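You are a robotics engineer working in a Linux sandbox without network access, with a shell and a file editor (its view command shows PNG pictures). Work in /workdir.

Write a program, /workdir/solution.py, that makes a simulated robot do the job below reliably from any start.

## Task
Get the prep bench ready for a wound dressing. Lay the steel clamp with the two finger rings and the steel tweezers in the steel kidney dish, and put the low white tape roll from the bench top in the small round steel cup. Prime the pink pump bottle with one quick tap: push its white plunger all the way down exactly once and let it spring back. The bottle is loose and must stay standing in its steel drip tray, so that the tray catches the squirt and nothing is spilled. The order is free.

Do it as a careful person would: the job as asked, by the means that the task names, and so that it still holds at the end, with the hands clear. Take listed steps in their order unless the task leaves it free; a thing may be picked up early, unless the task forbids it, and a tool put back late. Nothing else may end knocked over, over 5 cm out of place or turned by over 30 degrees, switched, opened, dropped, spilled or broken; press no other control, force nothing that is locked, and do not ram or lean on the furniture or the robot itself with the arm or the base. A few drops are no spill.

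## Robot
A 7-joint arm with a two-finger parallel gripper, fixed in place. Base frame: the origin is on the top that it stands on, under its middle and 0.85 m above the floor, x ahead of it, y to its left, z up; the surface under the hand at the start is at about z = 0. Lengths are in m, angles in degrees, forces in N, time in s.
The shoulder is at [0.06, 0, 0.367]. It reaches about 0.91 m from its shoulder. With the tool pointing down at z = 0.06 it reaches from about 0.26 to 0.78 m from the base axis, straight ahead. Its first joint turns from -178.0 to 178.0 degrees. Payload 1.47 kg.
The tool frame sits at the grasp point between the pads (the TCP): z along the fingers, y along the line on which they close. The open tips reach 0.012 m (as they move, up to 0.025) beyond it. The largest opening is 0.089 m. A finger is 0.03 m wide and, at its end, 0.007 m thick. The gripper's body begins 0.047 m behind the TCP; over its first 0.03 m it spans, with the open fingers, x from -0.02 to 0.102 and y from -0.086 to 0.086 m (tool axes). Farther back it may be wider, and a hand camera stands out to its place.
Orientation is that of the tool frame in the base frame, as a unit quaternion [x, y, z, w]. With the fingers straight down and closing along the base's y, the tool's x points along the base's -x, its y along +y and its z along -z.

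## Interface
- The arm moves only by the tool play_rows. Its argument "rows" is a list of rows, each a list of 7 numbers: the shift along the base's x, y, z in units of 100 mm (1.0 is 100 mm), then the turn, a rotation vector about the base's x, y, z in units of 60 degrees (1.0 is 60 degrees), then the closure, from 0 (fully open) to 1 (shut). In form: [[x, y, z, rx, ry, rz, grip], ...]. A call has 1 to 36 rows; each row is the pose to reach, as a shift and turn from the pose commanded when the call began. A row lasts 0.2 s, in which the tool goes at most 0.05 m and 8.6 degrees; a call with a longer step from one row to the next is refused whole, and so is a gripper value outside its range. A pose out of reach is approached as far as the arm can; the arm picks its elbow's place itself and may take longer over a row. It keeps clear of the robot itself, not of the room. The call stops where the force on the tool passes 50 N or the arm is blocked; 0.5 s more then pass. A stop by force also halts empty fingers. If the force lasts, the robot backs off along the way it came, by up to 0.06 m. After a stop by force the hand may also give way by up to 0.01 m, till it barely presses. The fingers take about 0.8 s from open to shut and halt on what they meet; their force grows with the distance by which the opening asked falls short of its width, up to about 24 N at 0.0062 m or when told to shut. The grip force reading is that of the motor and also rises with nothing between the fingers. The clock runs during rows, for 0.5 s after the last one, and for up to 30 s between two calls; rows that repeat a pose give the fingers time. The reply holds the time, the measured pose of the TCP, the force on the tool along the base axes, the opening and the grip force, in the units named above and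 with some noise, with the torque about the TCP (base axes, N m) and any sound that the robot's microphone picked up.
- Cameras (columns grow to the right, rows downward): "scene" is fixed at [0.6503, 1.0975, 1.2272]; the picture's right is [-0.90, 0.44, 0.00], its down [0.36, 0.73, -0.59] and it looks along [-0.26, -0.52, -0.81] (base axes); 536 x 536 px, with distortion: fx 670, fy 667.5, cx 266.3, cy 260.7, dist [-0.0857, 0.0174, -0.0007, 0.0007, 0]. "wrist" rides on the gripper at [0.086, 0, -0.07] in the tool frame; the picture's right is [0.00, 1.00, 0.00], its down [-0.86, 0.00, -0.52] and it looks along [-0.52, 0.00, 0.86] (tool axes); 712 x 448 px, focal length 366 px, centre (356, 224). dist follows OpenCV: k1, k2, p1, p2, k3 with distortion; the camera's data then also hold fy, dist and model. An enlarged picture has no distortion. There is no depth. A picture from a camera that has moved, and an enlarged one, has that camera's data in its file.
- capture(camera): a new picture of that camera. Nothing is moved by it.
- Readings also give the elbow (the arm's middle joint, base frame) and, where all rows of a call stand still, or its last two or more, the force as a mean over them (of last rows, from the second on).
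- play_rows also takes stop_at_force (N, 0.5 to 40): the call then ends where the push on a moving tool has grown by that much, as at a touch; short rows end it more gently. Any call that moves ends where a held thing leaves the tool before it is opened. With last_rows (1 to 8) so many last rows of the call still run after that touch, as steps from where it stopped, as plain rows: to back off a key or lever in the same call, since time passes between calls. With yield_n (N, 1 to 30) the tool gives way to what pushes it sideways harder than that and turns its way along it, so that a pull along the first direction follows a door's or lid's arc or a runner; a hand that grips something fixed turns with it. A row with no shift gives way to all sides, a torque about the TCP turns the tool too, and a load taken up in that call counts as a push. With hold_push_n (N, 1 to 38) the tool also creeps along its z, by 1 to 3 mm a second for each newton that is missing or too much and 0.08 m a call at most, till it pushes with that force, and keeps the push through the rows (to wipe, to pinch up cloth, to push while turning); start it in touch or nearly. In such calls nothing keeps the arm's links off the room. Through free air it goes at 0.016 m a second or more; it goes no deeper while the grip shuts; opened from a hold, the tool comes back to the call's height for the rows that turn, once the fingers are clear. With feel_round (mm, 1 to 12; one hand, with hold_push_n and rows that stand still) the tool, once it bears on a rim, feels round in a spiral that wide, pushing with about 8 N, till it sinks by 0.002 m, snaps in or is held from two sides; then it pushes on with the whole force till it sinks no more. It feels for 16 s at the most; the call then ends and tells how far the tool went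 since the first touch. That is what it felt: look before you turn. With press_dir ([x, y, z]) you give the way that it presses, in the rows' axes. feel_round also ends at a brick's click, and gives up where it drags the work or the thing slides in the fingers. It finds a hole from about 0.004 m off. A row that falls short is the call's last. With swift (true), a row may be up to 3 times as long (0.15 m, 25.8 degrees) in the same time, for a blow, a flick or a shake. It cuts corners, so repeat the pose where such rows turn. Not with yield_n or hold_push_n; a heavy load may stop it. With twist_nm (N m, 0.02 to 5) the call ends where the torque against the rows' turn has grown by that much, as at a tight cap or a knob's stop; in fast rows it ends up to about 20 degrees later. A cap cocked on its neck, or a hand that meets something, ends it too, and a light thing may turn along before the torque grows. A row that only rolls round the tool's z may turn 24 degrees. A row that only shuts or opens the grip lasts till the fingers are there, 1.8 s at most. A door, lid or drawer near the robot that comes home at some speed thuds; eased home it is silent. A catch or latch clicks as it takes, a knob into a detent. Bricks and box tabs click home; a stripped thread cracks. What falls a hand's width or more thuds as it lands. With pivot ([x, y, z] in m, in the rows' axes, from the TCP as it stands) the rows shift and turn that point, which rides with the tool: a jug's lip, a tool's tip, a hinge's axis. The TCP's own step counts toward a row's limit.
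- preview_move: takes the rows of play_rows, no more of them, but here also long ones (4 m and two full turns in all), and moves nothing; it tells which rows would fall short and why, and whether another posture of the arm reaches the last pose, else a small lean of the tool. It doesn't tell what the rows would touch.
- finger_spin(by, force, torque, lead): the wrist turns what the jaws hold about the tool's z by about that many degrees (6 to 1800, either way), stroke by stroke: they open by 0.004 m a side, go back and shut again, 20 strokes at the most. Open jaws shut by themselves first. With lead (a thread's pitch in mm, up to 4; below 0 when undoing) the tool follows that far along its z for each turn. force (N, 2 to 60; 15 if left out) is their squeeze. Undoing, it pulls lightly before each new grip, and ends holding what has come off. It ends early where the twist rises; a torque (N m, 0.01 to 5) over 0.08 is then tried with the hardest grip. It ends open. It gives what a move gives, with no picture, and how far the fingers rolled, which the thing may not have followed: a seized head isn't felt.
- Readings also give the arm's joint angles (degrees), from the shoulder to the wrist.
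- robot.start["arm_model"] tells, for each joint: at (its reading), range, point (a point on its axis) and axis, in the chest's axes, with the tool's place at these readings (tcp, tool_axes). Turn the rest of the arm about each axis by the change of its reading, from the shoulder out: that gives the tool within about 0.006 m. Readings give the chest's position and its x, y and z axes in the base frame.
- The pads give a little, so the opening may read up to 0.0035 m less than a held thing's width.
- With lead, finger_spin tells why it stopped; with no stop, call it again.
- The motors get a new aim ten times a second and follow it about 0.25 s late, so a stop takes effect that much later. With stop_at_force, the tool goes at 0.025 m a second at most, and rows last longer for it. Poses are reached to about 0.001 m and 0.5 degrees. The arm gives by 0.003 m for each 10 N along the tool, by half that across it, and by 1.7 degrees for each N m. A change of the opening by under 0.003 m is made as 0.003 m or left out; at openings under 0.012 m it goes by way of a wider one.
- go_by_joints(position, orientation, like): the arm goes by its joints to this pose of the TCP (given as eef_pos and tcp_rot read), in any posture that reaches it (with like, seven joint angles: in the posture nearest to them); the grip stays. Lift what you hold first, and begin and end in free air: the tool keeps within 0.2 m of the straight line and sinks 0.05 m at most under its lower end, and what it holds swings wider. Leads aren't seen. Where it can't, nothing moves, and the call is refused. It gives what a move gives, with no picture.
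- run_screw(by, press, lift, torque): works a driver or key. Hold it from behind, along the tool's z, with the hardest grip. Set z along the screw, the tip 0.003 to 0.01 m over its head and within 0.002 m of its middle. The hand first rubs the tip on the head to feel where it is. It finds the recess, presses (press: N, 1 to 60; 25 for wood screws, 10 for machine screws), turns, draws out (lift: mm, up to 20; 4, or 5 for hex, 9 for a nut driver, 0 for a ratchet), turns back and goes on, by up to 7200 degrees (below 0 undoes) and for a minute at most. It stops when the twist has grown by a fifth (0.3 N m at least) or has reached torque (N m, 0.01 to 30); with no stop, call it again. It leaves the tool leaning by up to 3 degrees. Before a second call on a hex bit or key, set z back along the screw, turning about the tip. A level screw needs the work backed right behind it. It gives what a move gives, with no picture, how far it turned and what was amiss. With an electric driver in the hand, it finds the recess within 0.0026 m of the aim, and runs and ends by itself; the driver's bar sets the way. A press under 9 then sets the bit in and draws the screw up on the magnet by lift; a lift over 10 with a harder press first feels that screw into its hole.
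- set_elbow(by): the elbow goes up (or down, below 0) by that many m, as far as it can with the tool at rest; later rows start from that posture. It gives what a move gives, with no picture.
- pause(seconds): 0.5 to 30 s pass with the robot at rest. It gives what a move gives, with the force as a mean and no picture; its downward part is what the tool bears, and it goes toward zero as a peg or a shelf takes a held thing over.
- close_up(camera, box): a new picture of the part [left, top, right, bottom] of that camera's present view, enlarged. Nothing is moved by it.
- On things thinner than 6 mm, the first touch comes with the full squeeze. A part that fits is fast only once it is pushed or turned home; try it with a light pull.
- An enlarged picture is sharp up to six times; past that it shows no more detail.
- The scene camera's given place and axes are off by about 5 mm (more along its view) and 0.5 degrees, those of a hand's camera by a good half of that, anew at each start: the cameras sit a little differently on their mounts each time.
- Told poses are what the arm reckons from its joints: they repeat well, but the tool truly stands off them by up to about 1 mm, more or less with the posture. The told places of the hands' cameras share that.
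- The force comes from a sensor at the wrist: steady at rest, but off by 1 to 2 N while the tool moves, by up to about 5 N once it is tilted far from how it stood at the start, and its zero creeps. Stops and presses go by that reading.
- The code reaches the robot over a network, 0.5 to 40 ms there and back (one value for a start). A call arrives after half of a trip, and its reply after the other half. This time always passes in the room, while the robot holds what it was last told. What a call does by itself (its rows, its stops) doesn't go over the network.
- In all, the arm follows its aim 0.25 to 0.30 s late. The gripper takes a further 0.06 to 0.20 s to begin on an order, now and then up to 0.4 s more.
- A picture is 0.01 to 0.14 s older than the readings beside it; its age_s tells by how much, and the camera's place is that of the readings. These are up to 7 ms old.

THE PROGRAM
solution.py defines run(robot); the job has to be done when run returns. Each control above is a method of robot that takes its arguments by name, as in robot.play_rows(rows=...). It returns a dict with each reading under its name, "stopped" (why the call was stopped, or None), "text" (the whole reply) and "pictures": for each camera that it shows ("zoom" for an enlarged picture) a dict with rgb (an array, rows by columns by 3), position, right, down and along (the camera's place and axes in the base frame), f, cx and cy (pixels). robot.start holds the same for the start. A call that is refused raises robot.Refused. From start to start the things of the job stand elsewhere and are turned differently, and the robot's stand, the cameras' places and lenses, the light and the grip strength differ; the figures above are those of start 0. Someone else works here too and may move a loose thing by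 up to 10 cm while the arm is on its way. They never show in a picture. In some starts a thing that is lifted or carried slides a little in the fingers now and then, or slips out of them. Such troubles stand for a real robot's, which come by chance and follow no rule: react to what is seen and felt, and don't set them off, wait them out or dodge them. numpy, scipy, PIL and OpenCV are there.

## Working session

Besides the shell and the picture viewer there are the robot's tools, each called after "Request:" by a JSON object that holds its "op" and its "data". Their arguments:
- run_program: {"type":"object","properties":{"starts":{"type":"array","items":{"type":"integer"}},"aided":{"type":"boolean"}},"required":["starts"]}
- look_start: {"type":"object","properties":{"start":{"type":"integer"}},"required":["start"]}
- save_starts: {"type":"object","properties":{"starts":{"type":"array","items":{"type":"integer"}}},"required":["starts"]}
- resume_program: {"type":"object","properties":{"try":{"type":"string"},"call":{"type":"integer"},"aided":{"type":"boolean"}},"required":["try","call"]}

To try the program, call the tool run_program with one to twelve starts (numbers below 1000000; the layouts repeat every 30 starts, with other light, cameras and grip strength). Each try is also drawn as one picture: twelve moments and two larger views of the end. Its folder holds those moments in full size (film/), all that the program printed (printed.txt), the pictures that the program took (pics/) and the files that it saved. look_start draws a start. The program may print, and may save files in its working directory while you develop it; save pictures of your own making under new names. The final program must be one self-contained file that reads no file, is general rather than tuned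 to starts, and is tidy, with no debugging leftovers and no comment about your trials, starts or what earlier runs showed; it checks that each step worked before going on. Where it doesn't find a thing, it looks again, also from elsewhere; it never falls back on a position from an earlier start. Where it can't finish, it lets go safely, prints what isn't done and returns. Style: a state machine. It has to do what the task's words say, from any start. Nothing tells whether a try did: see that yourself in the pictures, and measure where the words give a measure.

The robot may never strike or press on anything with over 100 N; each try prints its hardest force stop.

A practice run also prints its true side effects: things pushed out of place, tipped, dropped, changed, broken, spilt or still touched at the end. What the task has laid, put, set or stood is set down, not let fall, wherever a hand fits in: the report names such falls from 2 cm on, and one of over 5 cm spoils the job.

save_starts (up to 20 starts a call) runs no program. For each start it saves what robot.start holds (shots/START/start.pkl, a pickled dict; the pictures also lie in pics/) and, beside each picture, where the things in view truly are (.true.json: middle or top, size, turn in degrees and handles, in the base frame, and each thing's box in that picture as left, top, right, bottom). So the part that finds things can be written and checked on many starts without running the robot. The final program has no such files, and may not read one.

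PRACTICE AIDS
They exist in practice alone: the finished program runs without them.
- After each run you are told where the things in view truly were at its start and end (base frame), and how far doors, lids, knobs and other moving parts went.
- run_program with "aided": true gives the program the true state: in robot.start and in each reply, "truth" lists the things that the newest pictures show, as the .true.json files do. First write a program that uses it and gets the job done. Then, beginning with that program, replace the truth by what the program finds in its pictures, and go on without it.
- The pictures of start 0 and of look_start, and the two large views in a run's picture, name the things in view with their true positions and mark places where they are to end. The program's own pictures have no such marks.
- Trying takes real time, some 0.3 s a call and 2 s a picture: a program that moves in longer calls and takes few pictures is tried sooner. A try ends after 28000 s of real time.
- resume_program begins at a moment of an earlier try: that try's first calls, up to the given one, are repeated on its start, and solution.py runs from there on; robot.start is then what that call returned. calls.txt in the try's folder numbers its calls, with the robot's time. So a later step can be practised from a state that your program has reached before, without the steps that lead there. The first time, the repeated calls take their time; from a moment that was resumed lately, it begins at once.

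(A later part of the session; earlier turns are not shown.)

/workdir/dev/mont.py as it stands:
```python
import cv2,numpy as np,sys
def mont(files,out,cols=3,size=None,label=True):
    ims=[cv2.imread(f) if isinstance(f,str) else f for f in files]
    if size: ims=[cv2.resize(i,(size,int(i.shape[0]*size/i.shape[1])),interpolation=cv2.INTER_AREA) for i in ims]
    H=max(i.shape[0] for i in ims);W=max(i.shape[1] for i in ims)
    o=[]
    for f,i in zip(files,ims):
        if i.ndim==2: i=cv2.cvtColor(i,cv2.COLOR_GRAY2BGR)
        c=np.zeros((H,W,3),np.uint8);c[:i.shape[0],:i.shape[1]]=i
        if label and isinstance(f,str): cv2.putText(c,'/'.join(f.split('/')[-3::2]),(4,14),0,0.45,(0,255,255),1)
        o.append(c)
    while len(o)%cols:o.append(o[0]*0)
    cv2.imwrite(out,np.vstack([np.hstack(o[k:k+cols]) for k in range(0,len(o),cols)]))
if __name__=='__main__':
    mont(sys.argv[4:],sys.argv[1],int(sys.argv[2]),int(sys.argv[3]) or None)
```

View /workdir/dev/a.png

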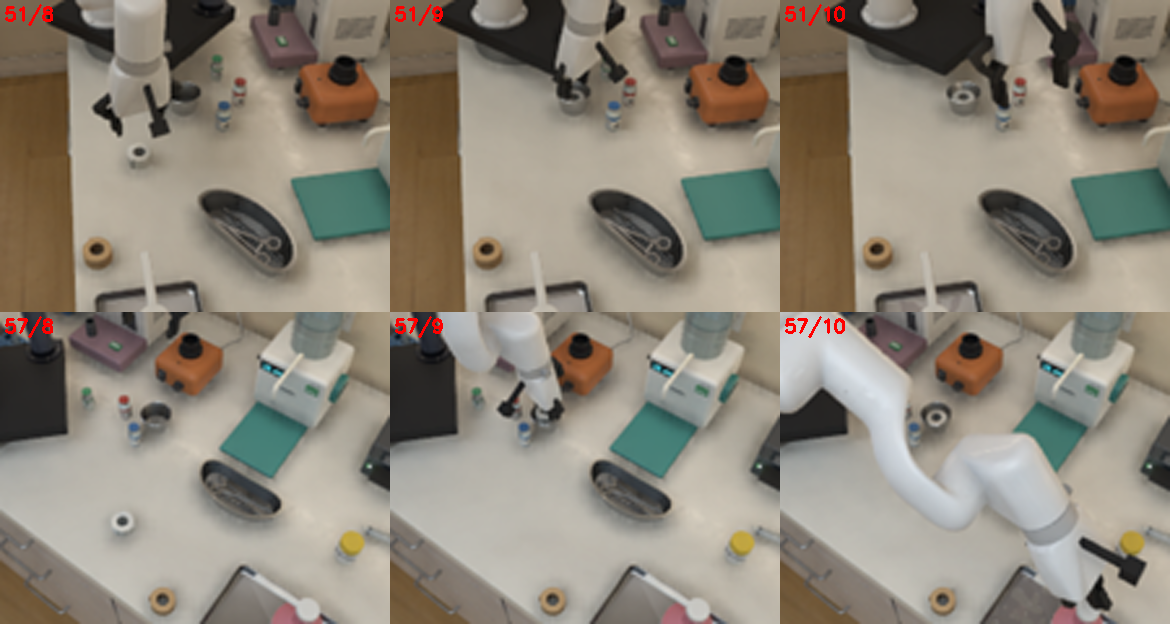

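Request:
{"op": "run_program", "data": {"starts": [58,59,60,61,62,63,64,65,66,67]}}

```text
start 58: the program ran to its end; ended at 242 s after 170 calls; force stops 0; side effects: none; picture: runs/028_start58/film.png
truly, at the start (base frame, m): artery clamp middle [0.192, 0.154, 0.003], turned 152.0 degrees; steel kidney dish middle [0.344, 0.574, 0.019], turned 63.0 degrees; dressing forceps middle [0.288, 0.285, 0.004], turned 88.0 degrees; white surgical tape middle [0.386, 0.334, 0.013], turned -106.0 degrees; steel gallipot middle [0.05, 0.404, 0.021], turned 81.0 degrees; skin antiseptic pump head middle [0.587, 0.531, 0.188], slid to -0.0 (shut 0.0, open 0.018); saline tank lid middle [0.022, 0.747, 0.323], turned to -0.0 degrees (shut 0.0, open 105.0); one percent lidocaine vial middle [0.099, 0.325, 0.03], turned 55.0 degrees; vortex speed dial middle [-0.017, 0.443, 0.046], turned to 0.0 degrees (shut 0.0, open 200.0); dosing pump start key middle [0.127, 0.715, 0.14], slid to -0.0 (shut 0.0, open 0.004); two percent lidocaine vial middle [0.014, 0.311, 0.03], turned 35.0 degrees; vortex mixer switch middle [-0.058, 0.408, 0.046], turned to -7.0 degrees (shut -7.0, open 7.0); vortex mixer middle [-0.089, 0.484, 0.062], turned 45.0 degrees
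truly, at the end (base frame, m): artery clamp middle [0.342, 0.57, 0.013], turned -125.0 degrees; steel kidney dish middle [0.354, 0.573, 0.019], turned 60.0 degrees; dressing forceps middle [0.358, 0.572, 0.007], turned 62.0 degrees; white surgical tape middle [0.049, 0.403, 0.017], turned -136.0 degrees; steel gallipot middle [0.05, 0.404, 0.021], turned 81.0 degrees; skin antiseptic pump head middle [0.588, 0.531, 0.188], slid to -0.0 (shut 0.0, open 0.018); skin antiseptic pump middle [0.601, 0.545, 0.082], turned -45.0 degrees; steel instrument tray middle [0.58, 0.524, 0.012], turned 45.0 degrees; specimen pot cap middle [0.452, 0.707, 0.063], turned 45.0 degrees; specimen pot middle [0.452, 0.707, 0.033], turned 45.0 degrees; dermatoscope button middle [0.557, 0.829, 0.1], slid to -0.0 (shut 0.0, open 0.004); beige surgical tape middle [0.488, 0.333, 0.013], turned -45.0 degrees; dermatoscope middle [0.544, 0.842, 0.089], turned 45.0 degrees
truly, parts that move: skin antiseptic pump head slides from 0 (shut) to 18 (open) mm: -0 at the start, -0 to 6.1 on the way, -0 at the end; saline tank lid turns from 0 (shut) to 105 (open) degrees: -0 at the start, -0 to -0 on the way, -0 at the end; vortex speed dial turns from 0 (shut) to 200 (open) degrees: 0 at the start, 0 to 0 on the way, 0 at the end; dosing pump start key slides from 0 (shut) to 4 (open) mm: -0 at the start, -0 to -0 on the way, -0 at the end; vortex mixer switch turns from -7 (shut) to 7 (open) degrees: -7 at the start, -7 to -7 on the way, -7 at the end; dermatoscope button slides from 0 (shut) to 4 (open) mm: -0 at the start, -0 to -0 on the way, -0 at the end; label print key slides from 0 (shut) to 4 (open) mm: -0 at the start, -0 to -0 on the way, -0 at the end; label printer lid turns from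 0 (shut) to 100 (open) degrees: -0 at the start, -0 to -0 on the way, -0 at the end
Done: lay the tweezers in the kidney dish.
Done: lay the clamp in the kidney dish.
Done: put the white tape roll in the steel cup.
Done: prime the pump bottle.

start 59: the program ran to its end; ended at 311 s after 204 calls; force stops 0; side effects: none; picture: runs/028_start59/film.png
truly, at the start (base frame, m): artery clamp middle [0.189, 0.093, 0.003], turned 12.0 degrees; steel kidney dish middle [0.67, 0.168, 0.019], turned 2.0 degrees; dressing forceps middle [0.286, 0.035, 0.004], turned 86.0 degrees; white surgical tape middle [0.647, 0.074, 0.013], turned -24.0 degrees; steel gallipot middle [0.49, -0.005, 0.021], turned 37.0 degrees; skin antiseptic pump head middle [0.841, -0.04, 0.188], slid to -0.0 (shut 0.0, open 0.018); cefazolin vial middle [0.19, 0.18, 0.029], turned 0.0 degrees; two percent lidocaine vial middle [0.28, 0.21, 0.03], turned -10.0 degrees; one percent lidocaine vial middle [0.35, 0.16, 0.03], turned 10.0 degrees; balance tube middle [-0.085, 0.219, 0.057], turned 74.0 degrees; top drug drawer middle [0.188, 0.058, -0.147], slid to 0.0 (shut 0.0, open 0.4); analyser run key middle [0.145, 0.34, 0.055], slid to -0.0 (shut 0.0, open 0.004); vortex mixer switch middle [0.298, 0.329, 0.046], turned to -7.0 degrees (shut -7.0, open 7.0); blood tube middle [-0.145, 0.213, 0.056], turned 42.0 degrees; vortex speed dial middle [0.352, 0.325, 0.046], turned to 0.0 degrees (shut 0.0, open 200.0); vortex mixer middle [0.33, 0.405, 0.062], turned 0.0 degrees
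truly, at the end (base frame, m): artery clamp middle [0.662, 0.172, 0.013], turned 176.0 degrees; steel kidney dish middle [0.674, 0.164, 0.019], turned 0.0 degrees; dressing forceps middle [0.676, 0.16, 0.007], turned -179.0 degrees; white surgical tape middle [0.49, -0.004, 0.017], turned -111.0 degrees; steel gallipot middle [0.49, -0.005, 0.021], turned 37.0 degrees; skin antiseptic pump head middle [0.841, -0.04, 0.188], slid to -0.0 (shut 0.0, open 0.018); dosing pump start key middle [0.645, 0.416, 0.14], slid to -0.0 (shut 0.0, open 0.004); specimen pot cap middle [0.87, 0.18, 0.063], turned 0.0 degrees; saline tank lid middle [0.594, 0.512, 0.323], turned to -0.0 degrees (shut 0.0, open 105.0); specimen pot middle [0.87, 0.18, 0.033], turned 0.0 degrees; skin antiseptic pump middle [0.86, -0.04, 0.082], turned -90.0 degrees; saline dosing pump middle [0.598, 0.413, 0.16], turned 0.0 degrees; one percent lidocaine vial middle [0.35, 0.16, 0.03], turned 10.0 degrees; beige surgical tape middle [0.63, -0.11, 0.013], turned -90.0 degrees; steel instrument tray middle [0.83, -0.04, 0.012], turned 0.0 degrees; vortex speed dial middle [0.352, 0.325, 0.046], turned to 0.0 degrees (shut 0.0, open 200.0)
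truly, parts that move: skin antiseptic pump head slides from 0 (shut) to 18 (open) mm: -0 at the start, -0 to 9.3 on the way, -0 at the end; top drug drawer slides from 0 (shut) to 400 (open) mm: 0 at the start, 0 to 0 on the way, 0 at the end; analyser run key slides from 0 (shut) to 4 (open) mm: -0 at the start, -0 to -0 on the way, -0 at the end; vortex mixer switch turns from -7 (shut) to 7 (open) degrees: -7 at the start, -7 to -7 on the way, -7 at the end; vortex speed dial turns from 0 (shut) to 200 (open) degrees: 0 at the start, 0 to 0 on the way, 0 at the end; dosing pump start key slides from 0 (shut) to 4 (open) mm: -0 at the start, -0 to -0 on the way, -0 at the end; saline tank lid turns from 0 (shut) to 105 (open) degrees: -0 at the start, -0 to -0 on the way, -0 at the end; middle drug drawer slides from 0 (shut) to 400 (open) mm: 0 at the start, 0 to 0 on the way, 0 at the end
Done: lay the tweezers in the kidney dish.
Done: lay the clamp in the kidney dish.
Done: put the white tape roll in the steel cup.
Done: prime the pump bottle.

start 60: the program ran to its end; ended at 230 s after 167 calls; force stops 0; side effects: none; picture: runs/028_start60/film.png
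truly, at the start (base frame, m): artery clamp middle [0.434, 0.274, 0.003], turned 34.0 degrees; steel kidney dish middle [0.355, 0.593, 0.019], turned 47.0 degrees; dressing forceps middle [0.201, 0.148, 0.004], turned -168.0 degrees; white surgical tape middle [0.421, 0.47, 0.013], turned -149.0 degrees; steel gallipot middle [0.256, 0.473, 0.021], turned 128.0 degrees; skin antiseptic pump head middle [0.623, 0.566, 0.188], slid to -0.0 (shut 0.0, open 0.018); one percent lidocaine vial middle [0.134, 0.361, 0.03], turned 55.0 degrees; two percent lidocaine vial middle [0.049, 0.347, 0.03], turned 35.0 degrees; vortex speed dial middle [0.019, 0.479, 0.046], turned to 0.0 degrees (shut 0.0, open 200.0)
truly, at the end (base frame, m): artery clamp middle [0.349, 0.604, 0.011], turned 58.0 degrees; steel kidney dish middle [0.354, 0.589, 0.019], turned 48.0 degrees; dressing forceps middle [0.356, 0.586, 0.007], turned -134.0 degrees; white surgical tape middle [0.256, 0.474, 0.017], turned 161.0 degrees; steel gallipot middle [0.256, 0.473, 0.021], turned 128.0 degrees; skin antiseptic pump head middle [0.623, 0.567, 0.188], slid to -0.0 (shut 0.0, open 0.018); skin antiseptic pump middle [0.636, 0.58, 0.082], turned -45.0 degrees; steel instrument tray middle [0.615, 0.559, 0.012], turned 45.0 degrees; specimen pot cap middle [0.488, 0.743, 0.063], turned 45.0 degrees; beige surgical tape middle [0.523, 0.368, 0.013], turned -45.0 degrees; specimen pot middle [0.488, 0.743, 0.033], turned 45.0 degrees; dermatoscope middle [0.579, 0.877, 0.089], turned 45.0 degrees
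truly, parts that move: skin antiseptic pump head slides from 0 (shut) to 18 (open) mm: -0 at the start, -0 to 6.9 on the way, -0 at the end; vortex speed dial turns from 0 (shut) to 200 (open) degrees: 0 at the start, 0 to 0 on the way, 0 at the end; dosing pump start key slides from 0 (shut) to 4 (open) mm: -0 at the start, -0 to -0 on the way, -0 at the end; saline tank lid turns from 0 (shut) to 105 (open) degrees: -0 at the start, -0 to -0 on the way, -0 at the end; dermatoscope button slides from 0 (shut) to 4 (open) mm: -0 at the start, -0 to -0 on the way, -0 at the end; dosing pump volume dial turns from 0 (shut) to 240 (open) degrees: 0 at the start, 0 to 0 on the way, 0 at the end; top drug drawer slides from 0 (shut) to 400 (open) mm: 0 at the start, 0 to 0 on the way, 0 at the end; vortex mixer switch turns from -7 (shut) to 7 (open) degrees: -7 at the start, -7 to -7 on the way, -7 at the end
Done: lay the tweezers in the kidney dish.
Done: lay the clamp in the kidney dish.
Done: put the white tape roll in the steel cup.
Done: prime the pump bottle.

start 61: the program ran to its end; ended at 226 s after 156 calls; force stops 0; side effects: none; picture: runs/028_start61/film.png
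truly, at the start (base frame, m): artery clamp middle [0.398, 0.456, 0.003], turned 44.0 degrees; steel kidney dish middle [0.365, 0.571, 0.019], turned 43.0 degrees; dressing forceps middle [0.22, 0.349, 0.004], turned 24.0 degrees; white surgical tape middle [0.291, 0.227, 0.013], turned -46.0 degrees; steel gallipot middle [0.094, 0.445, 0.021], turned -39.0 degrees; skin antiseptic pump head middle [0.623, 0.566, 0.188], slid to -0.0 (shut 0.0, open 0.018)
truly, at the end (base frame, m): artery clamp middle [0.364, 0.586, 0.013], turned 47.0 degrees; steel kidney dish middle [0.363, 0.572, 0.019], turned 41.0 degrees; dressing forceps middle [0.365, 0.572, 0.007], turned 42.0 degrees; white surgical tape middle [0.095, 0.446, 0.017], turned -76.0 degrees; steel gallipot middle [0.095, 0.446, 0.021], turned -39.0 degrees; skin antiseptic pump head middle [0.623, 0.567, 0.188], slid to -0.0 (shut 0.0, open 0.018); skin antiseptic pump middle [0.637, 0.58, 0.082], turned -45.0 degrees; steel instrument tray middle [0.615, 0.559, 0.012], turned 45.0 degrees; specimen pot cap middle [0.488, 0.742, 0.063], turned 45.0 degrees; beige surgical tape middle [0.523, 0.368, 0.013], turned -45.0 degrees; specimen pot middle [0.488, 0.742, 0.033], turned 45.0 degrees; dermatoscope button middle [0.593, 0.864, 0.1], slid to -0.0 (shut 0.0, open 0.004); dermatoscope middle [0.58, 0.877, 0.089], turned 45.0 degrees
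truly, parts that move: skin antiseptic pump head slides from 0 (shut) to 18 (open) mm: -0 at the start, -0 to 10.8 on the way, -0 at the end; dosing pump start key slides from 0 (shut) to 4 (open) mm: -0 at the start, -0 to -0 on the way, -0 at the end; saline tank lid turns from 0 (shut) to 105 (open) degrees: -0 at the start, -0 to -0 on the way, -0 at the end; dermatoscope button slides from 0 (shut) to 4 (open) mm: -0 at the start, -0 to -0 on the way, -0 at the end; vortex speed dial turns from 0 (shut) to 200 (open) degrees: 0 at the start, 0 to 0 on the way, 0 at the end; vortex mixer switch turns from -7 (shut) to 7 (open) degrees: -7 at the start, -7 to -7 on the way, -7 at the end; analyser run key slides from 0 (shut) to 4 (open) mm: -0 at the start, -0 to -0 on the way, -0 at the end; dosing pump volume dial turns from 0 (shut) to 240 (open) degrees: 0 at the start, 0 to 0 on the way, 0 at the end
Done: lay the tweezers in the kidney dish.
Done: lay the clamp in the kidney dish.
Done: put the white tape roll in the steel cup.
Done: prime the pump bottle.

start 62: the program ran to its end; ended at 234 s after 171 calls; force stops 0; side effects: none; picture: runs/028_start62/film.png
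truly, at the start (base frame, m): artery clamp middle [0.353, -0.038, 0.003], turned -70.0 degrees; steel kidney dish middle [0.681, 0.187, 0.019], turned -165.0 degrees; dressing forceps middle [0.263, 0.047, 0.004], turned -84.0 degrees; white surgical tape middle [0.54, 0.07, 0.013], turned -67.0 degrees; steel gallipot middle [0.453, 0.202, 0.021], turned -10.0 degrees; skin antiseptic pump head middle [0.841, 0.01, 0.188], slid to -0.0 (shut 0.0, open 0.018); one percent lidocaine vial middle [0.35, 0.21, 0.03], turned 10.0 degrees; two percent lidocaine vial middle [0.28, 0.26, 0.03], turned -10.0 degrees
truly, at the end (base frame, m): artery clamp middle [0.687, 0.177, 0.015], turned 4.0 degrees; steel kidney dish middle [0.676, 0.19, 0.019], turned -168.0 degrees; dressing forceps middle [0.672, 0.19, 0.011], turned -166.0 degrees; white surgical tape middle [0.453, 0.203, 0.017], turned -72.0 degrees; steel gallipot middle [0.453, 0.202, 0.021], turned -10.0 degrees; skin antiseptic pump head middle [0.841, 0.01, 0.188], slid to -0.0 (shut 0.0, open 0.018); skin antiseptic pump middle [0.86, 0.01, 0.082], turned -90.0 degrees; steel instrument tray middle [0.83, 0.01, 0.012], turned 0.0 degrees; specimen pot cap middle [0.87, 0.23, 0.063], turned 0.0 degrees; beige surgical tape middle [0.63, -0.06, 0.013], turned -90.0 degrees; specimen pot middle [0.87, 0.23, 0.033], turned 0.0 degrees; dermatoscope button middle [1.03, 0.242, 0.1], slid to -0.0 (shut 0.0, open 0.004); dermatoscope middle [1.03, 0.26, 0.089], turned 0.0 degrees
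truly, parts that move: skin antiseptic pump head slides from 0 (shut) to 18 (open) mm: -0 at the start, -0 to 9.7 on the way, -0 at the end; dosing pump start key slides from 0 (shut) to 4 (open) mm: -0 at the start, -0 to -0 on the way, -0 at the end; dermatoscope button slides from 0 (shut) to 4 (open) mm: -0 at the start, -0 to -0 on the way, -0 at the end; vortex mixer switch turns from -7 (shut) to 7 (open) degrees: -7 at the start, -7 to -7 on the way, -7 at the end; vortex speed dial turns from 0 (shut) to 200 (open) degrees: 0 at the start, 0 to 0 on the way, 0 at the end; label printer lid turns from 0 (shut) to 100 (open) degrees: -0 at the start, -0 to -0 on the way, -0 at the end; top drug drawer slides from 0 (shut) to 400 (open) mm: 0 at the start, 0 to 0 on the way, 0 at the end; middle drug drawer slides from 0 (shut) to 400 (open) mm: 0 at the start, 0 to 0 on the way, 0 at the end
Done: lay the tweezers in the kidney dish.
Done: lay the clamp in the kidney dish.
Done: put the white tape roll in the steel cup.
Done: prime the pump bottle.

start 63: the program ran to its end; ended at 238 s after 170 calls; force stops 0; side effects: none; picture: runs/028_start63/film.png
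truly, at the start (base frame, m): artery clamp middle [0.322, 0.281, 0.003], turned 68.0 degrees; steel kidney dish middle [0.307, 0.444, 0.019], turned -144.0 degrees; dressing forceps middle [0.444, 0.308, 0.004], turned 137.0 degrees; white surgical tape middle [0.493, 0.444, 0.013], turned 102.0 degrees; steel gallipot middle [0.166, 0.236, 0.021], turned -83.0 degrees; skin antiseptic pump head middle [0.623, 0.566, 0.188], slid to -0.0 (shut 0.0, open 0.018)
truly, at the end (base frame, m): artery clamp middle [0.319, 0.445, 0.012], turned 29.0 degrees; steel kidney dish middle [0.305, 0.449, 0.019], turned -143.0 degrees; dressing forceps middle [0.302, 0.452, 0.007], turned 36.0 degrees; white surgical tape middle [0.165, 0.236, 0.017], turned 48.0 degrees; steel gallipot middle [0.166, 0.236, 0.021], turned -83.0 degrees; skin antiseptic pump head middle [0.623, 0.567, 0.188], slid to -0.0 (shut 0.0, open 0.018); skin antiseptic pump middle [0.636, 0.58, 0.082], turned -45.0 degrees; specimen pot cap middle [0.488, 0.743, 0.063], turned 45.0 degrees; steel instrument tray middle [0.615, 0.559, 0.012], turned 45.0 degrees; specimen pot middle [0.488, 0.743, 0.033], turned 45.0 degrees; beige surgical tape middle [0.523, 0.368, 0.013], turned -45.0 degrees; dermatoscope button middle [0.592, 0.864, 0.1], slid to -0.0 (shut 0.0, open 0.004); dermatoscope middle [0.579, 0.877, 0.089], turned 45.0 degrees
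truly, parts that move: skin antiseptic pump head slides from 0 (shut) to 18 (open) mm: -0 at the start, -0 to 10.2 on the way, -0 at the end; dosing pump start key slides from 0 (shut) to 4 (open) mm: -0 at the start, -0 to -0 on the way, -0 at the end; vortex speed dial turns from 0 (shut) to 200 (open) degrees: 0 at the start, 0 to 0 on the way, 0 at the end; vortex mixer switch turns from -7 (shut) to 7 (open) degrees: -7 at the start, -7 to -7 on the way, -7 at the end; saline tank lid turns from 0 (shut) to 105 (open) degrees: -0 at the start, -0 to -0 on the way, -0 at the end; top dressing drawer slides from 0 (shut) to 400 (open) mm: 0 at the start, 0 to 0 on the way, 0 at the end; top drug drawer slides from 0 (shut) to 400 (open) mm: 0 at the start, 0 to 0 on the way, 0 at the end; middle drug drawer slides from 0 (shut) to 400 (open) mm: 0 at the start, 0 to 0 on the way, 0 at the end
Done: lay the tweezers in the kidney dish.
Done: lay the clamp in the kidney dish.
Done: put the white tape roll in the steel cup.
Done: prime the pump bottle.

start 64: the program ran to its end; ended at 280 s after 209 calls; force stops 0; side effects: none; picture: runs/028_start64/film.png
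truly, at the start (base frame, m): artery clamp middle [0.183, 0.239, 0.003], turned -87.0 degrees; steel kidney dish middle [0.339, 0.564, 0.019], turned 38.0 degrees; dressing forceps middle [0.286, 0.311, 0.004], turned 166.0 degrees; white surgical tape middle [0.38, 0.407, 0.013], turned -6.0 degrees; steel gallipot middle [0.2, 0.412, 0.021], turned -71.0 degrees; skin antiseptic pump head middle [0.623, 0.566, 0.188], slid to -0.0 (shut 0.0, open 0.018); electrode box middle [-0.111, 0.612, 0.585], turned 44.0 degrees; formalin pot middle [-0.188, 0.514, 0.554], turned 58.0 degrees; saline tank lid middle [0.058, 0.782, 0.323], turned to -0.0 degrees (shut 0.0, open 105.0); vortex speed dial middle [0.019, 0.479, 0.046], turned to 0.0 degrees (shut 0.0, open 200.0); vortex mixer switch middle [-0.022, 0.444, 0.046], turned to -7.0 degrees (shut -7.0, open 7.0); dosing pump volume dial middle [0.01, 0.69, 0.1], turned to 0.0 degrees (shut 0.0, open 240.0); vortex mixer middle [-0.053, 0.52, 0.062], turned 45.0 degrees; dosing pump start key middle [0.162, 0.75, 0.14], slid to -0.0 (shut 0.0, open 0.004); two percent lidocaine vial middle [0.049, 0.347, 0.03], turned 35.0 degrees; one percent lidocaine vial middle [0.134, 0.361, 0.03], turned 55.0 degrees
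truly, at the end (base frame, m): artery clamp middle [0.329, 0.562, 0.013], turned -145.0 degrees; steel kidney dish middle [0.341, 0.563, 0.019], turned 37.0 degrees; dressing forceps middle [0.344, 0.56, 0.007], turned 38.0 degrees; white surgical tape middle [0.2, 0.412, 0.017], turned -37.0 degrees; steel gallipot middle [0.2, 0.413, 0.021], turned -71.0 degrees; skin antiseptic pump head middle [0.623, 0.567, 0.188], slid to -0.0 (shut 0.0, open 0.018); skin antiseptic pump middle [0.636, 0.58, 0.082], turned -45.0 degrees; steel instrument tray middle [0.615, 0.559, 0.012], turned 45.0 degrees; beige surgical tape middle [0.523, 0.368, 0.013], turned -45.0 degrees; specimen pot cap middle [0.488, 0.743, 0.063], turned 45.0 degrees; specimen pot middle [0.488, 0.743, 0.033], turned 45.0 degrees; dermatoscope middle [0.579, 0.877, 0.089], turned 45.0 degrees
truly, parts that move: skin antiseptic pump head slides from 0 (shut) to 18 (open) mm: -0 at the start, -0 to 7.3 on the way, -0 at the end; saline tank lid turns from 0 (shut) to 105 (open) degrees: -0 at the start, -0 to -0 on the way, -0 at the end; vortex speed dial turns from 0 (shut) to 200 (open) degrees: 0 at the start, 0 to 0 on the way, 0 at the end; vortex mixer switch turns from -7 (shut) to 7 (open) degrees: -7 at the start, -7 to -7 on the way, -7 at the end; dosing pump volume dial turns from 0 (shut) to 240 (open) degrees: 0 at the start, 0 to 0 on the way, 0 at the end; dosing pump start key slides from 0 (shut) to 4 (open) mm: -0 at the start, -0 to -0 on the way, -0 at the end; analyser run key slides from 0 (shut) to 4 (open) mm: -0 at the start, -0 to -0 on the way, -0 at the end; dermatoscope button slides from 0 (shut) to 4 (open) mm: -0 at the start, -0 to -0 on the way, -0 at the end
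Done: lay the tweezers in the kidney dish.
Done: lay the clamp in the kidney dish.
Done: put the white tape roll in the steel cup.
Done: prime the pump bottle.

start 65: the program ran to its end; ended at 218 s after 160 calls; force stops 0; side effects: none; picture: runs/028_start65/film.png
truly, at the start (base frame, m): artery clamp middle [0.355, 0.319, 0.003], turned 179.0 degrees; steel kidney dish middle [0.273, 0.574, 0.019], turned -134.0 degrees; dressing forceps middle [0.345, 0.441, 0.004], turned 48.0 degrees; white surgical tape middle [0.293, 0.464, 0.013], turned -40.0 degrees; steel gallipot middle [0.167, 0.351, 0.021], turned 127.0 degrees; skin antiseptic pump head middle [0.587, 0.602, 0.188], slid to -0.0 (shut 0.0, open 0.018); electrode box middle [-0.146, 0.647, 0.585], turned 44.0 degrees; chlorhexidine bottle middle [-0.053, 0.726, 0.595], turned 42.0 degrees; vortex speed dial middle [-0.017, 0.514, 0.046], turned to 0.0 degrees (shut 0.0, open 200.0); saline tank lid middle [0.022, 0.817, 0.323], turned to -0.0 degrees (shut 0.0, open 105.0); vortex mixer switch middle [-0.058, 0.479, 0.046], turned to -7.0 degrees (shut -7.0, open 7.0); two percent lidocaine vial middle [0.014, 0.382, 0.03], turned 35.0 degrees; one percent lidocaine vial middle [0.099, 0.396, 0.03], turned 55.0 degrees; vortex mixer middle [-0.089, 0.555, 0.062], turned 45.0 degrees; dosing pump volume dial middle [-0.025, 0.725, 0.1], turned to 0.0 degrees (shut 0.0, open 240.0); hand rub bottle middle [0.014, 0.814, 0.61], turned 56.0 degrees
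truly, at the end (base frame, m): artery clamp middle [0.274, 0.56, 0.012], turned -128.0 degrees; steel kidney dish middle [0.273, 0.575, 0.019], turned -135.0 degrees; dressing forceps middle [0.271, 0.577, 0.007], turned 43.0 degrees; white surgical tape middle [0.168, 0.35, 0.017], turned -44.0 degrees; steel gallipot middle [0.167, 0.351, 0.021], turned 127.0 degrees; skin antiseptic pump head middle [0.587, 0.602, 0.188], slid to -0.0 (shut 0.0, open 0.018); skin antiseptic pump middle [0.601, 0.616, 0.082], turned -45.0 degrees; steel instrument tray middle [0.58, 0.594, 0.012], turned 45.0 degrees; beige surgical tape middle [0.488, 0.403, 0.013], turned -45.0 degrees; specimen pot cap middle [0.452, 0.778, 0.063], turned 45.0 degrees; specimen pot middle [0.452, 0.778, 0.033], turned 45.0 degrees; dermatoscope button middle [0.557, 0.9, 0.1], slid to -0.0 (shut 0.0, open 0.004)
truly, parts that move: skin antiseptic pump head slides from 0 (shut) to 18 (open) mm: -0 at the start, -0 to 9 on the way, -0 at the end; vortex speed dial turns from 0 (shut) to 200 (open) degrees: 0 at the start, 0 to 0 on the way, 0 at the end; saline tank lid turns from 0 (shut) to 105 (open) degrees: -0 at the start, -0 to -0 on the way, -0 at the end; vortex mixer switch turns from -7 (shut) to 7 (open) degrees: -7 at the start, -7 to -7 on the way, -7 at the end; dosing pump volume dial turns from 0 (shut) to 240 (open) degrees: 0 at the start, 0 to 0 on the way, 0 at the end; dosing pump start key slides from 0 (shut) to 4 (open) mm: -0 at the start, -0 to -0 on the way, -0 at the end; top dressing drawer slides from 0 (shut) to 400 (open) mm: 0 at the start, 0 to 0 on the way, 0 at the end; top drug drawer slides from 0 (shut) to 400 (open) mm: 0 at the start, 0 to 0 on the way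, 0 at the end
Done: lay the tweezers in the kidney dish.
Done: lay the clamp in the kidney dish.
Done: put the white tape roll in the steel cup.
Done: prime the pump bottle.

start 66: the program ran to its end; ended at 253 s after 167 calls; force stops 0; side effects: none; picture: runs/028_start66/film.png
truly, at the start (base frame, m): artery clamp middle [0.24, 0.167, 0.003], turned -113.0 degrees; steel kidney dish middle [0.39, 0.611, 0.019], turned -119.0 degrees; dressing forceps middle [0.148, 0.282, 0.004], turned 65.0 degrees; white surgical tape middle [0.427, 0.468, 0.013], turned -166.0 degrees; steel gallipot middle [0.071, 0.454, 0.021], turned -56.0 degrees; skin antiseptic pump head middle [0.623, 0.566, 0.188], slid to -0.0 (shut 0.0, open 0.018); electrode box middle [-0.11, 0.612, 0.585], turned 44.0 degrees; chlorhexidine bottle middle [-0.018, 0.691, 0.595], turned 42.0 degrees; formalin pot middle [-0.308, 0.391, 0.554], turned 38.0 degrees; hand rub bottle middle [0.05, 0.779, 0.61], turned 56.0 degrees; saline tank lid middle [0.058, 0.782, 0.323], turned to -0.0 degrees (shut 0.0, open 105.0); vortex mixer plug middle [-0.223, 0.689, 0.17], turned 45.0 degrees; alcohol swab box middle [-0.398, 0.308, 0.55], turned 42.0 degrees; dosing pump volume dial middle [0.011, 0.69, 0.1], turned to 0.0 degrees (shut 0.0, open 240.0); vortex mixer middle [-0.053, 0.52, 0.062], turned 45.0 degrees; vortex mixer switch middle [-0.022, 0.444, 0.046], turned to -7.0 degrees (shut -7.0, open 7.0)
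truly, at the end (base frame, m): artery clamp middle [0.395, 0.619, 0.013], turned 56.0 degrees; steel kidney dish middle [0.383, 0.613, 0.019], turned -120.0 degrees; dressing forceps middle [0.379, 0.616, 0.007], turned 58.0 degrees; skin antiseptic pump head middle [0.623, 0.567, 0.188], slid to -0.0 (shut 0.0, open 0.018); skin antiseptic pump middle [0.637, 0.58, 0.082], turned -45.0 degrees; steel instrument tray middle [0.615, 0.559, 0.012], turned 45.0 degrees; specimen pot cap middle [0.488, 0.742, 0.063], turned 45.0 degrees; beige surgical tape middle [0.523, 0.368, 0.013], turned -45.0 degrees; specimen pot middle [0.488, 0.742, 0.033], turned 45.0 degrees; dermatoscope middle [0.58, 0.877, 0.089], turned 45.0 degrees
truly, parts that move: skin antiseptic pump head slides from 0 (shut) to 18 (open) mm: -0 at the start, -0 to 2.4 on the way, -0 at the end; saline tank lid turns from 0 (shut) to 105 (open) degrees: -0 at the start, -0 to -0 on the way, -0 at the end; dosing pump volume dial turns from 0 (shut) to 240 (open) degrees: 0 at the start, 0 to 0 on the way, 0 at the end; vortex mixer switch turns from -7 (shut) to 7 (open) degrees: -7 at the start, -7 to -7 on the way, -7 at the end; dosing pump start key slides from 0 (shut) to 4 (open) mm: -0 at the start, -0 to -0 on the way, -0 at the end; label printer lid turns from 0 (shut) to 100 (open) degrees: -0 at the start, -0 to -0 on the way, -0 at the end; vortex speed dial turns from 0 (shut) to 200 (open) degrees: 0 at the start, 0 to 0 on the way, 0 at the end; analyser run key slides from 0 (shut) to 4 (open) mm: -0 at the start, -0 to -0 on the way, -0 at the end
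Done: lay the tweezers in the kidney dish.
Done: lay the clamp in the kidney dish.
Done: put the white tape roll in the steel cup.
Done: prime the pump bottle.

start 67: the program ran to its end; ended at 437 s after 360 calls; force stops 0; side effects: none; picture: runs/028_start67/film.png
truly, at the start (base frame, m): artery clamp middle [0.729, 0.844, 0.003], turned -103.0 degrees; steel kidney dish middle [0.531, 0.405, 0.019], turned 128.0 degrees; dressing forceps middle [0.567, 0.566, 0.004], turned 74.0 degrees; white surgical tape middle [0.567, 0.721, 0.013], turned 19.0 degrees; steel gallipot middle [0.693, 0.461, 0.021], turned 114.0 degrees; skin antiseptic pump head middle [0.296, 0.353, 0.188], slid to -0.0 (shut 0.0, open 0.018); dermatoscope button middle [0.327, 0.055, 0.1], slid to -0.0 (shut 0.0, open 0.004); dermatoscope middle [0.339, 0.042, 0.089], turned -135.0 degrees; specimen pot cap middle [0.431, 0.177, 0.063], turned -135.0 degrees; specimen pot middle [0.431, 0.177, 0.033], turned -135.0 degrees; skin antiseptic pump middle [0.283, 0.339, 0.082], turned 135.0 degrees
truly, at the end (base frame, m): artery clamp middle [0.729, 0.844, 0.003], turned -103.0 degrees; steel kidney dish middle [0.532, 0.407, 0.019], turned 127.0 degrees; dressing forceps middle [0.533, 0.409, 0.007], turned 127.0 degrees; white surgical tape middle [0.567, 0.721, 0.013], turned 19.0 degrees; steel gallipot middle [0.693, 0.461, 0.021], turned 114.0 degrees; skin antiseptic pump head middle [0.296, 0.353, 0.188], slid to -0.0 (shut 0.0, open 0.018); skin antiseptic pump middle [0.283, 0.339, 0.082], turned 135.0 degrees; specimen pot cap middle [0.431, 0.177, 0.063], turned -135.0 degrees; steel instrument tray middle [0.304, 0.361, 0.012], turned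 -135.0 degrees; dermatoscope button middle [0.327, 0.055, 0.1], slid to -0.0 (shut 0.0, open 0.004); specimen pot middle [0.431, 0.177, 0.033], turned -135.0 degrees; dermatoscope middle [0.339, 0.042, 0.089], turned -135.0 degrees; beige surgical tape middle [0.396, 0.552, 0.013], turned 135.0 degrees; used syringe middle [0.445, 0.077, 0.011], turned -128.0 degrees
truly, parts that move: skin antiseptic pump head slides from 0 (shut) to 18 (open) mm: -0 at the start, -0 to 18 on the way, -0 at the end; dermatoscope button slides from 0 (shut) to 4 (open) mm: -0 at the start, -0 to -0 on the way, -0 at the end; dosing pump start key slides from 0 (shut) to 4 (open) mm: -0 at the start, -0 to -0 on the way, -0 at the end; vortex speed dial turns from 0 (shut) to 200 (open) degrees: 0 at the start, 0 to 0 on the way, 0 at the end; label printer lid turns from 0 (shut) to 100 (open) degrees: -0 at the start, -0 to -0 on the way, -0 at the end; vortex mixer switch turns from -7 (shut) to 7 (open) degrees: -7 at the start, -7 to -7 on the way, -7 at the end; analyser run key slides from 0 (shut) to 4 (open) mm: -0 at the start, -0 to -0 on the way, -0 at the end; label print key slides from 0 (shut) to 4 (open) mm: -0 at the start, -0 to -0 on the way, -0 at the end
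Done: lay the tweezers in the kidney dish.
NOT done: lay the clamp in the kidney dish; the place is out of reach, or there is no clear way to it.
NOT done: put the white tape roll in the steel cup; the place is out of reach, or there is no clear way to it.
Done: prime the pump bottle.
```

```bash
cd /workdir && cat > dev/endpics.py <<'E'
import cv2,sys,glob; sys.path.insert(0,'dev')
from mont import mont
ims=[]
for r in sys.argv[1:]:
    for f in sorted(glob.glob(r+'/pics/*wrist.png'))[-4:]:
        im=cv2.resize(cv2.imread(f)[30:330,206:506],(170,170),interpolation=cv2.INTER_AREA); cv2.putText(im,r.split('start')[1],(2,14),0,0.5,(0,0,255),2); ims.append(im)
mont(ims,'dev/a.png',8)
E
python3 dev/endpics.py runs/028_start{58,59,60,61,62,63,64,65,66}
python3 - <<'E'
import cv2,numpy as np
o=[]
for s in (59,64):
    F=cv2.imread(f'runs/028_start{s}/film.png'); T=[F[k//4*200:k//4*200+200,k%4*320+60:k%4*320+260] for k in range(12)]
    o+=[np.hstack(T[:6]),np.hstack(T[6:])]
cv2.imwrite('dev/b.png',np.vstack(o))
E
grep -h -v -E "s (close_up|capture|preview_move|play_rows|set_elbow)$" runs/028_*/calls.txt | head
```

```text
(no output)
```

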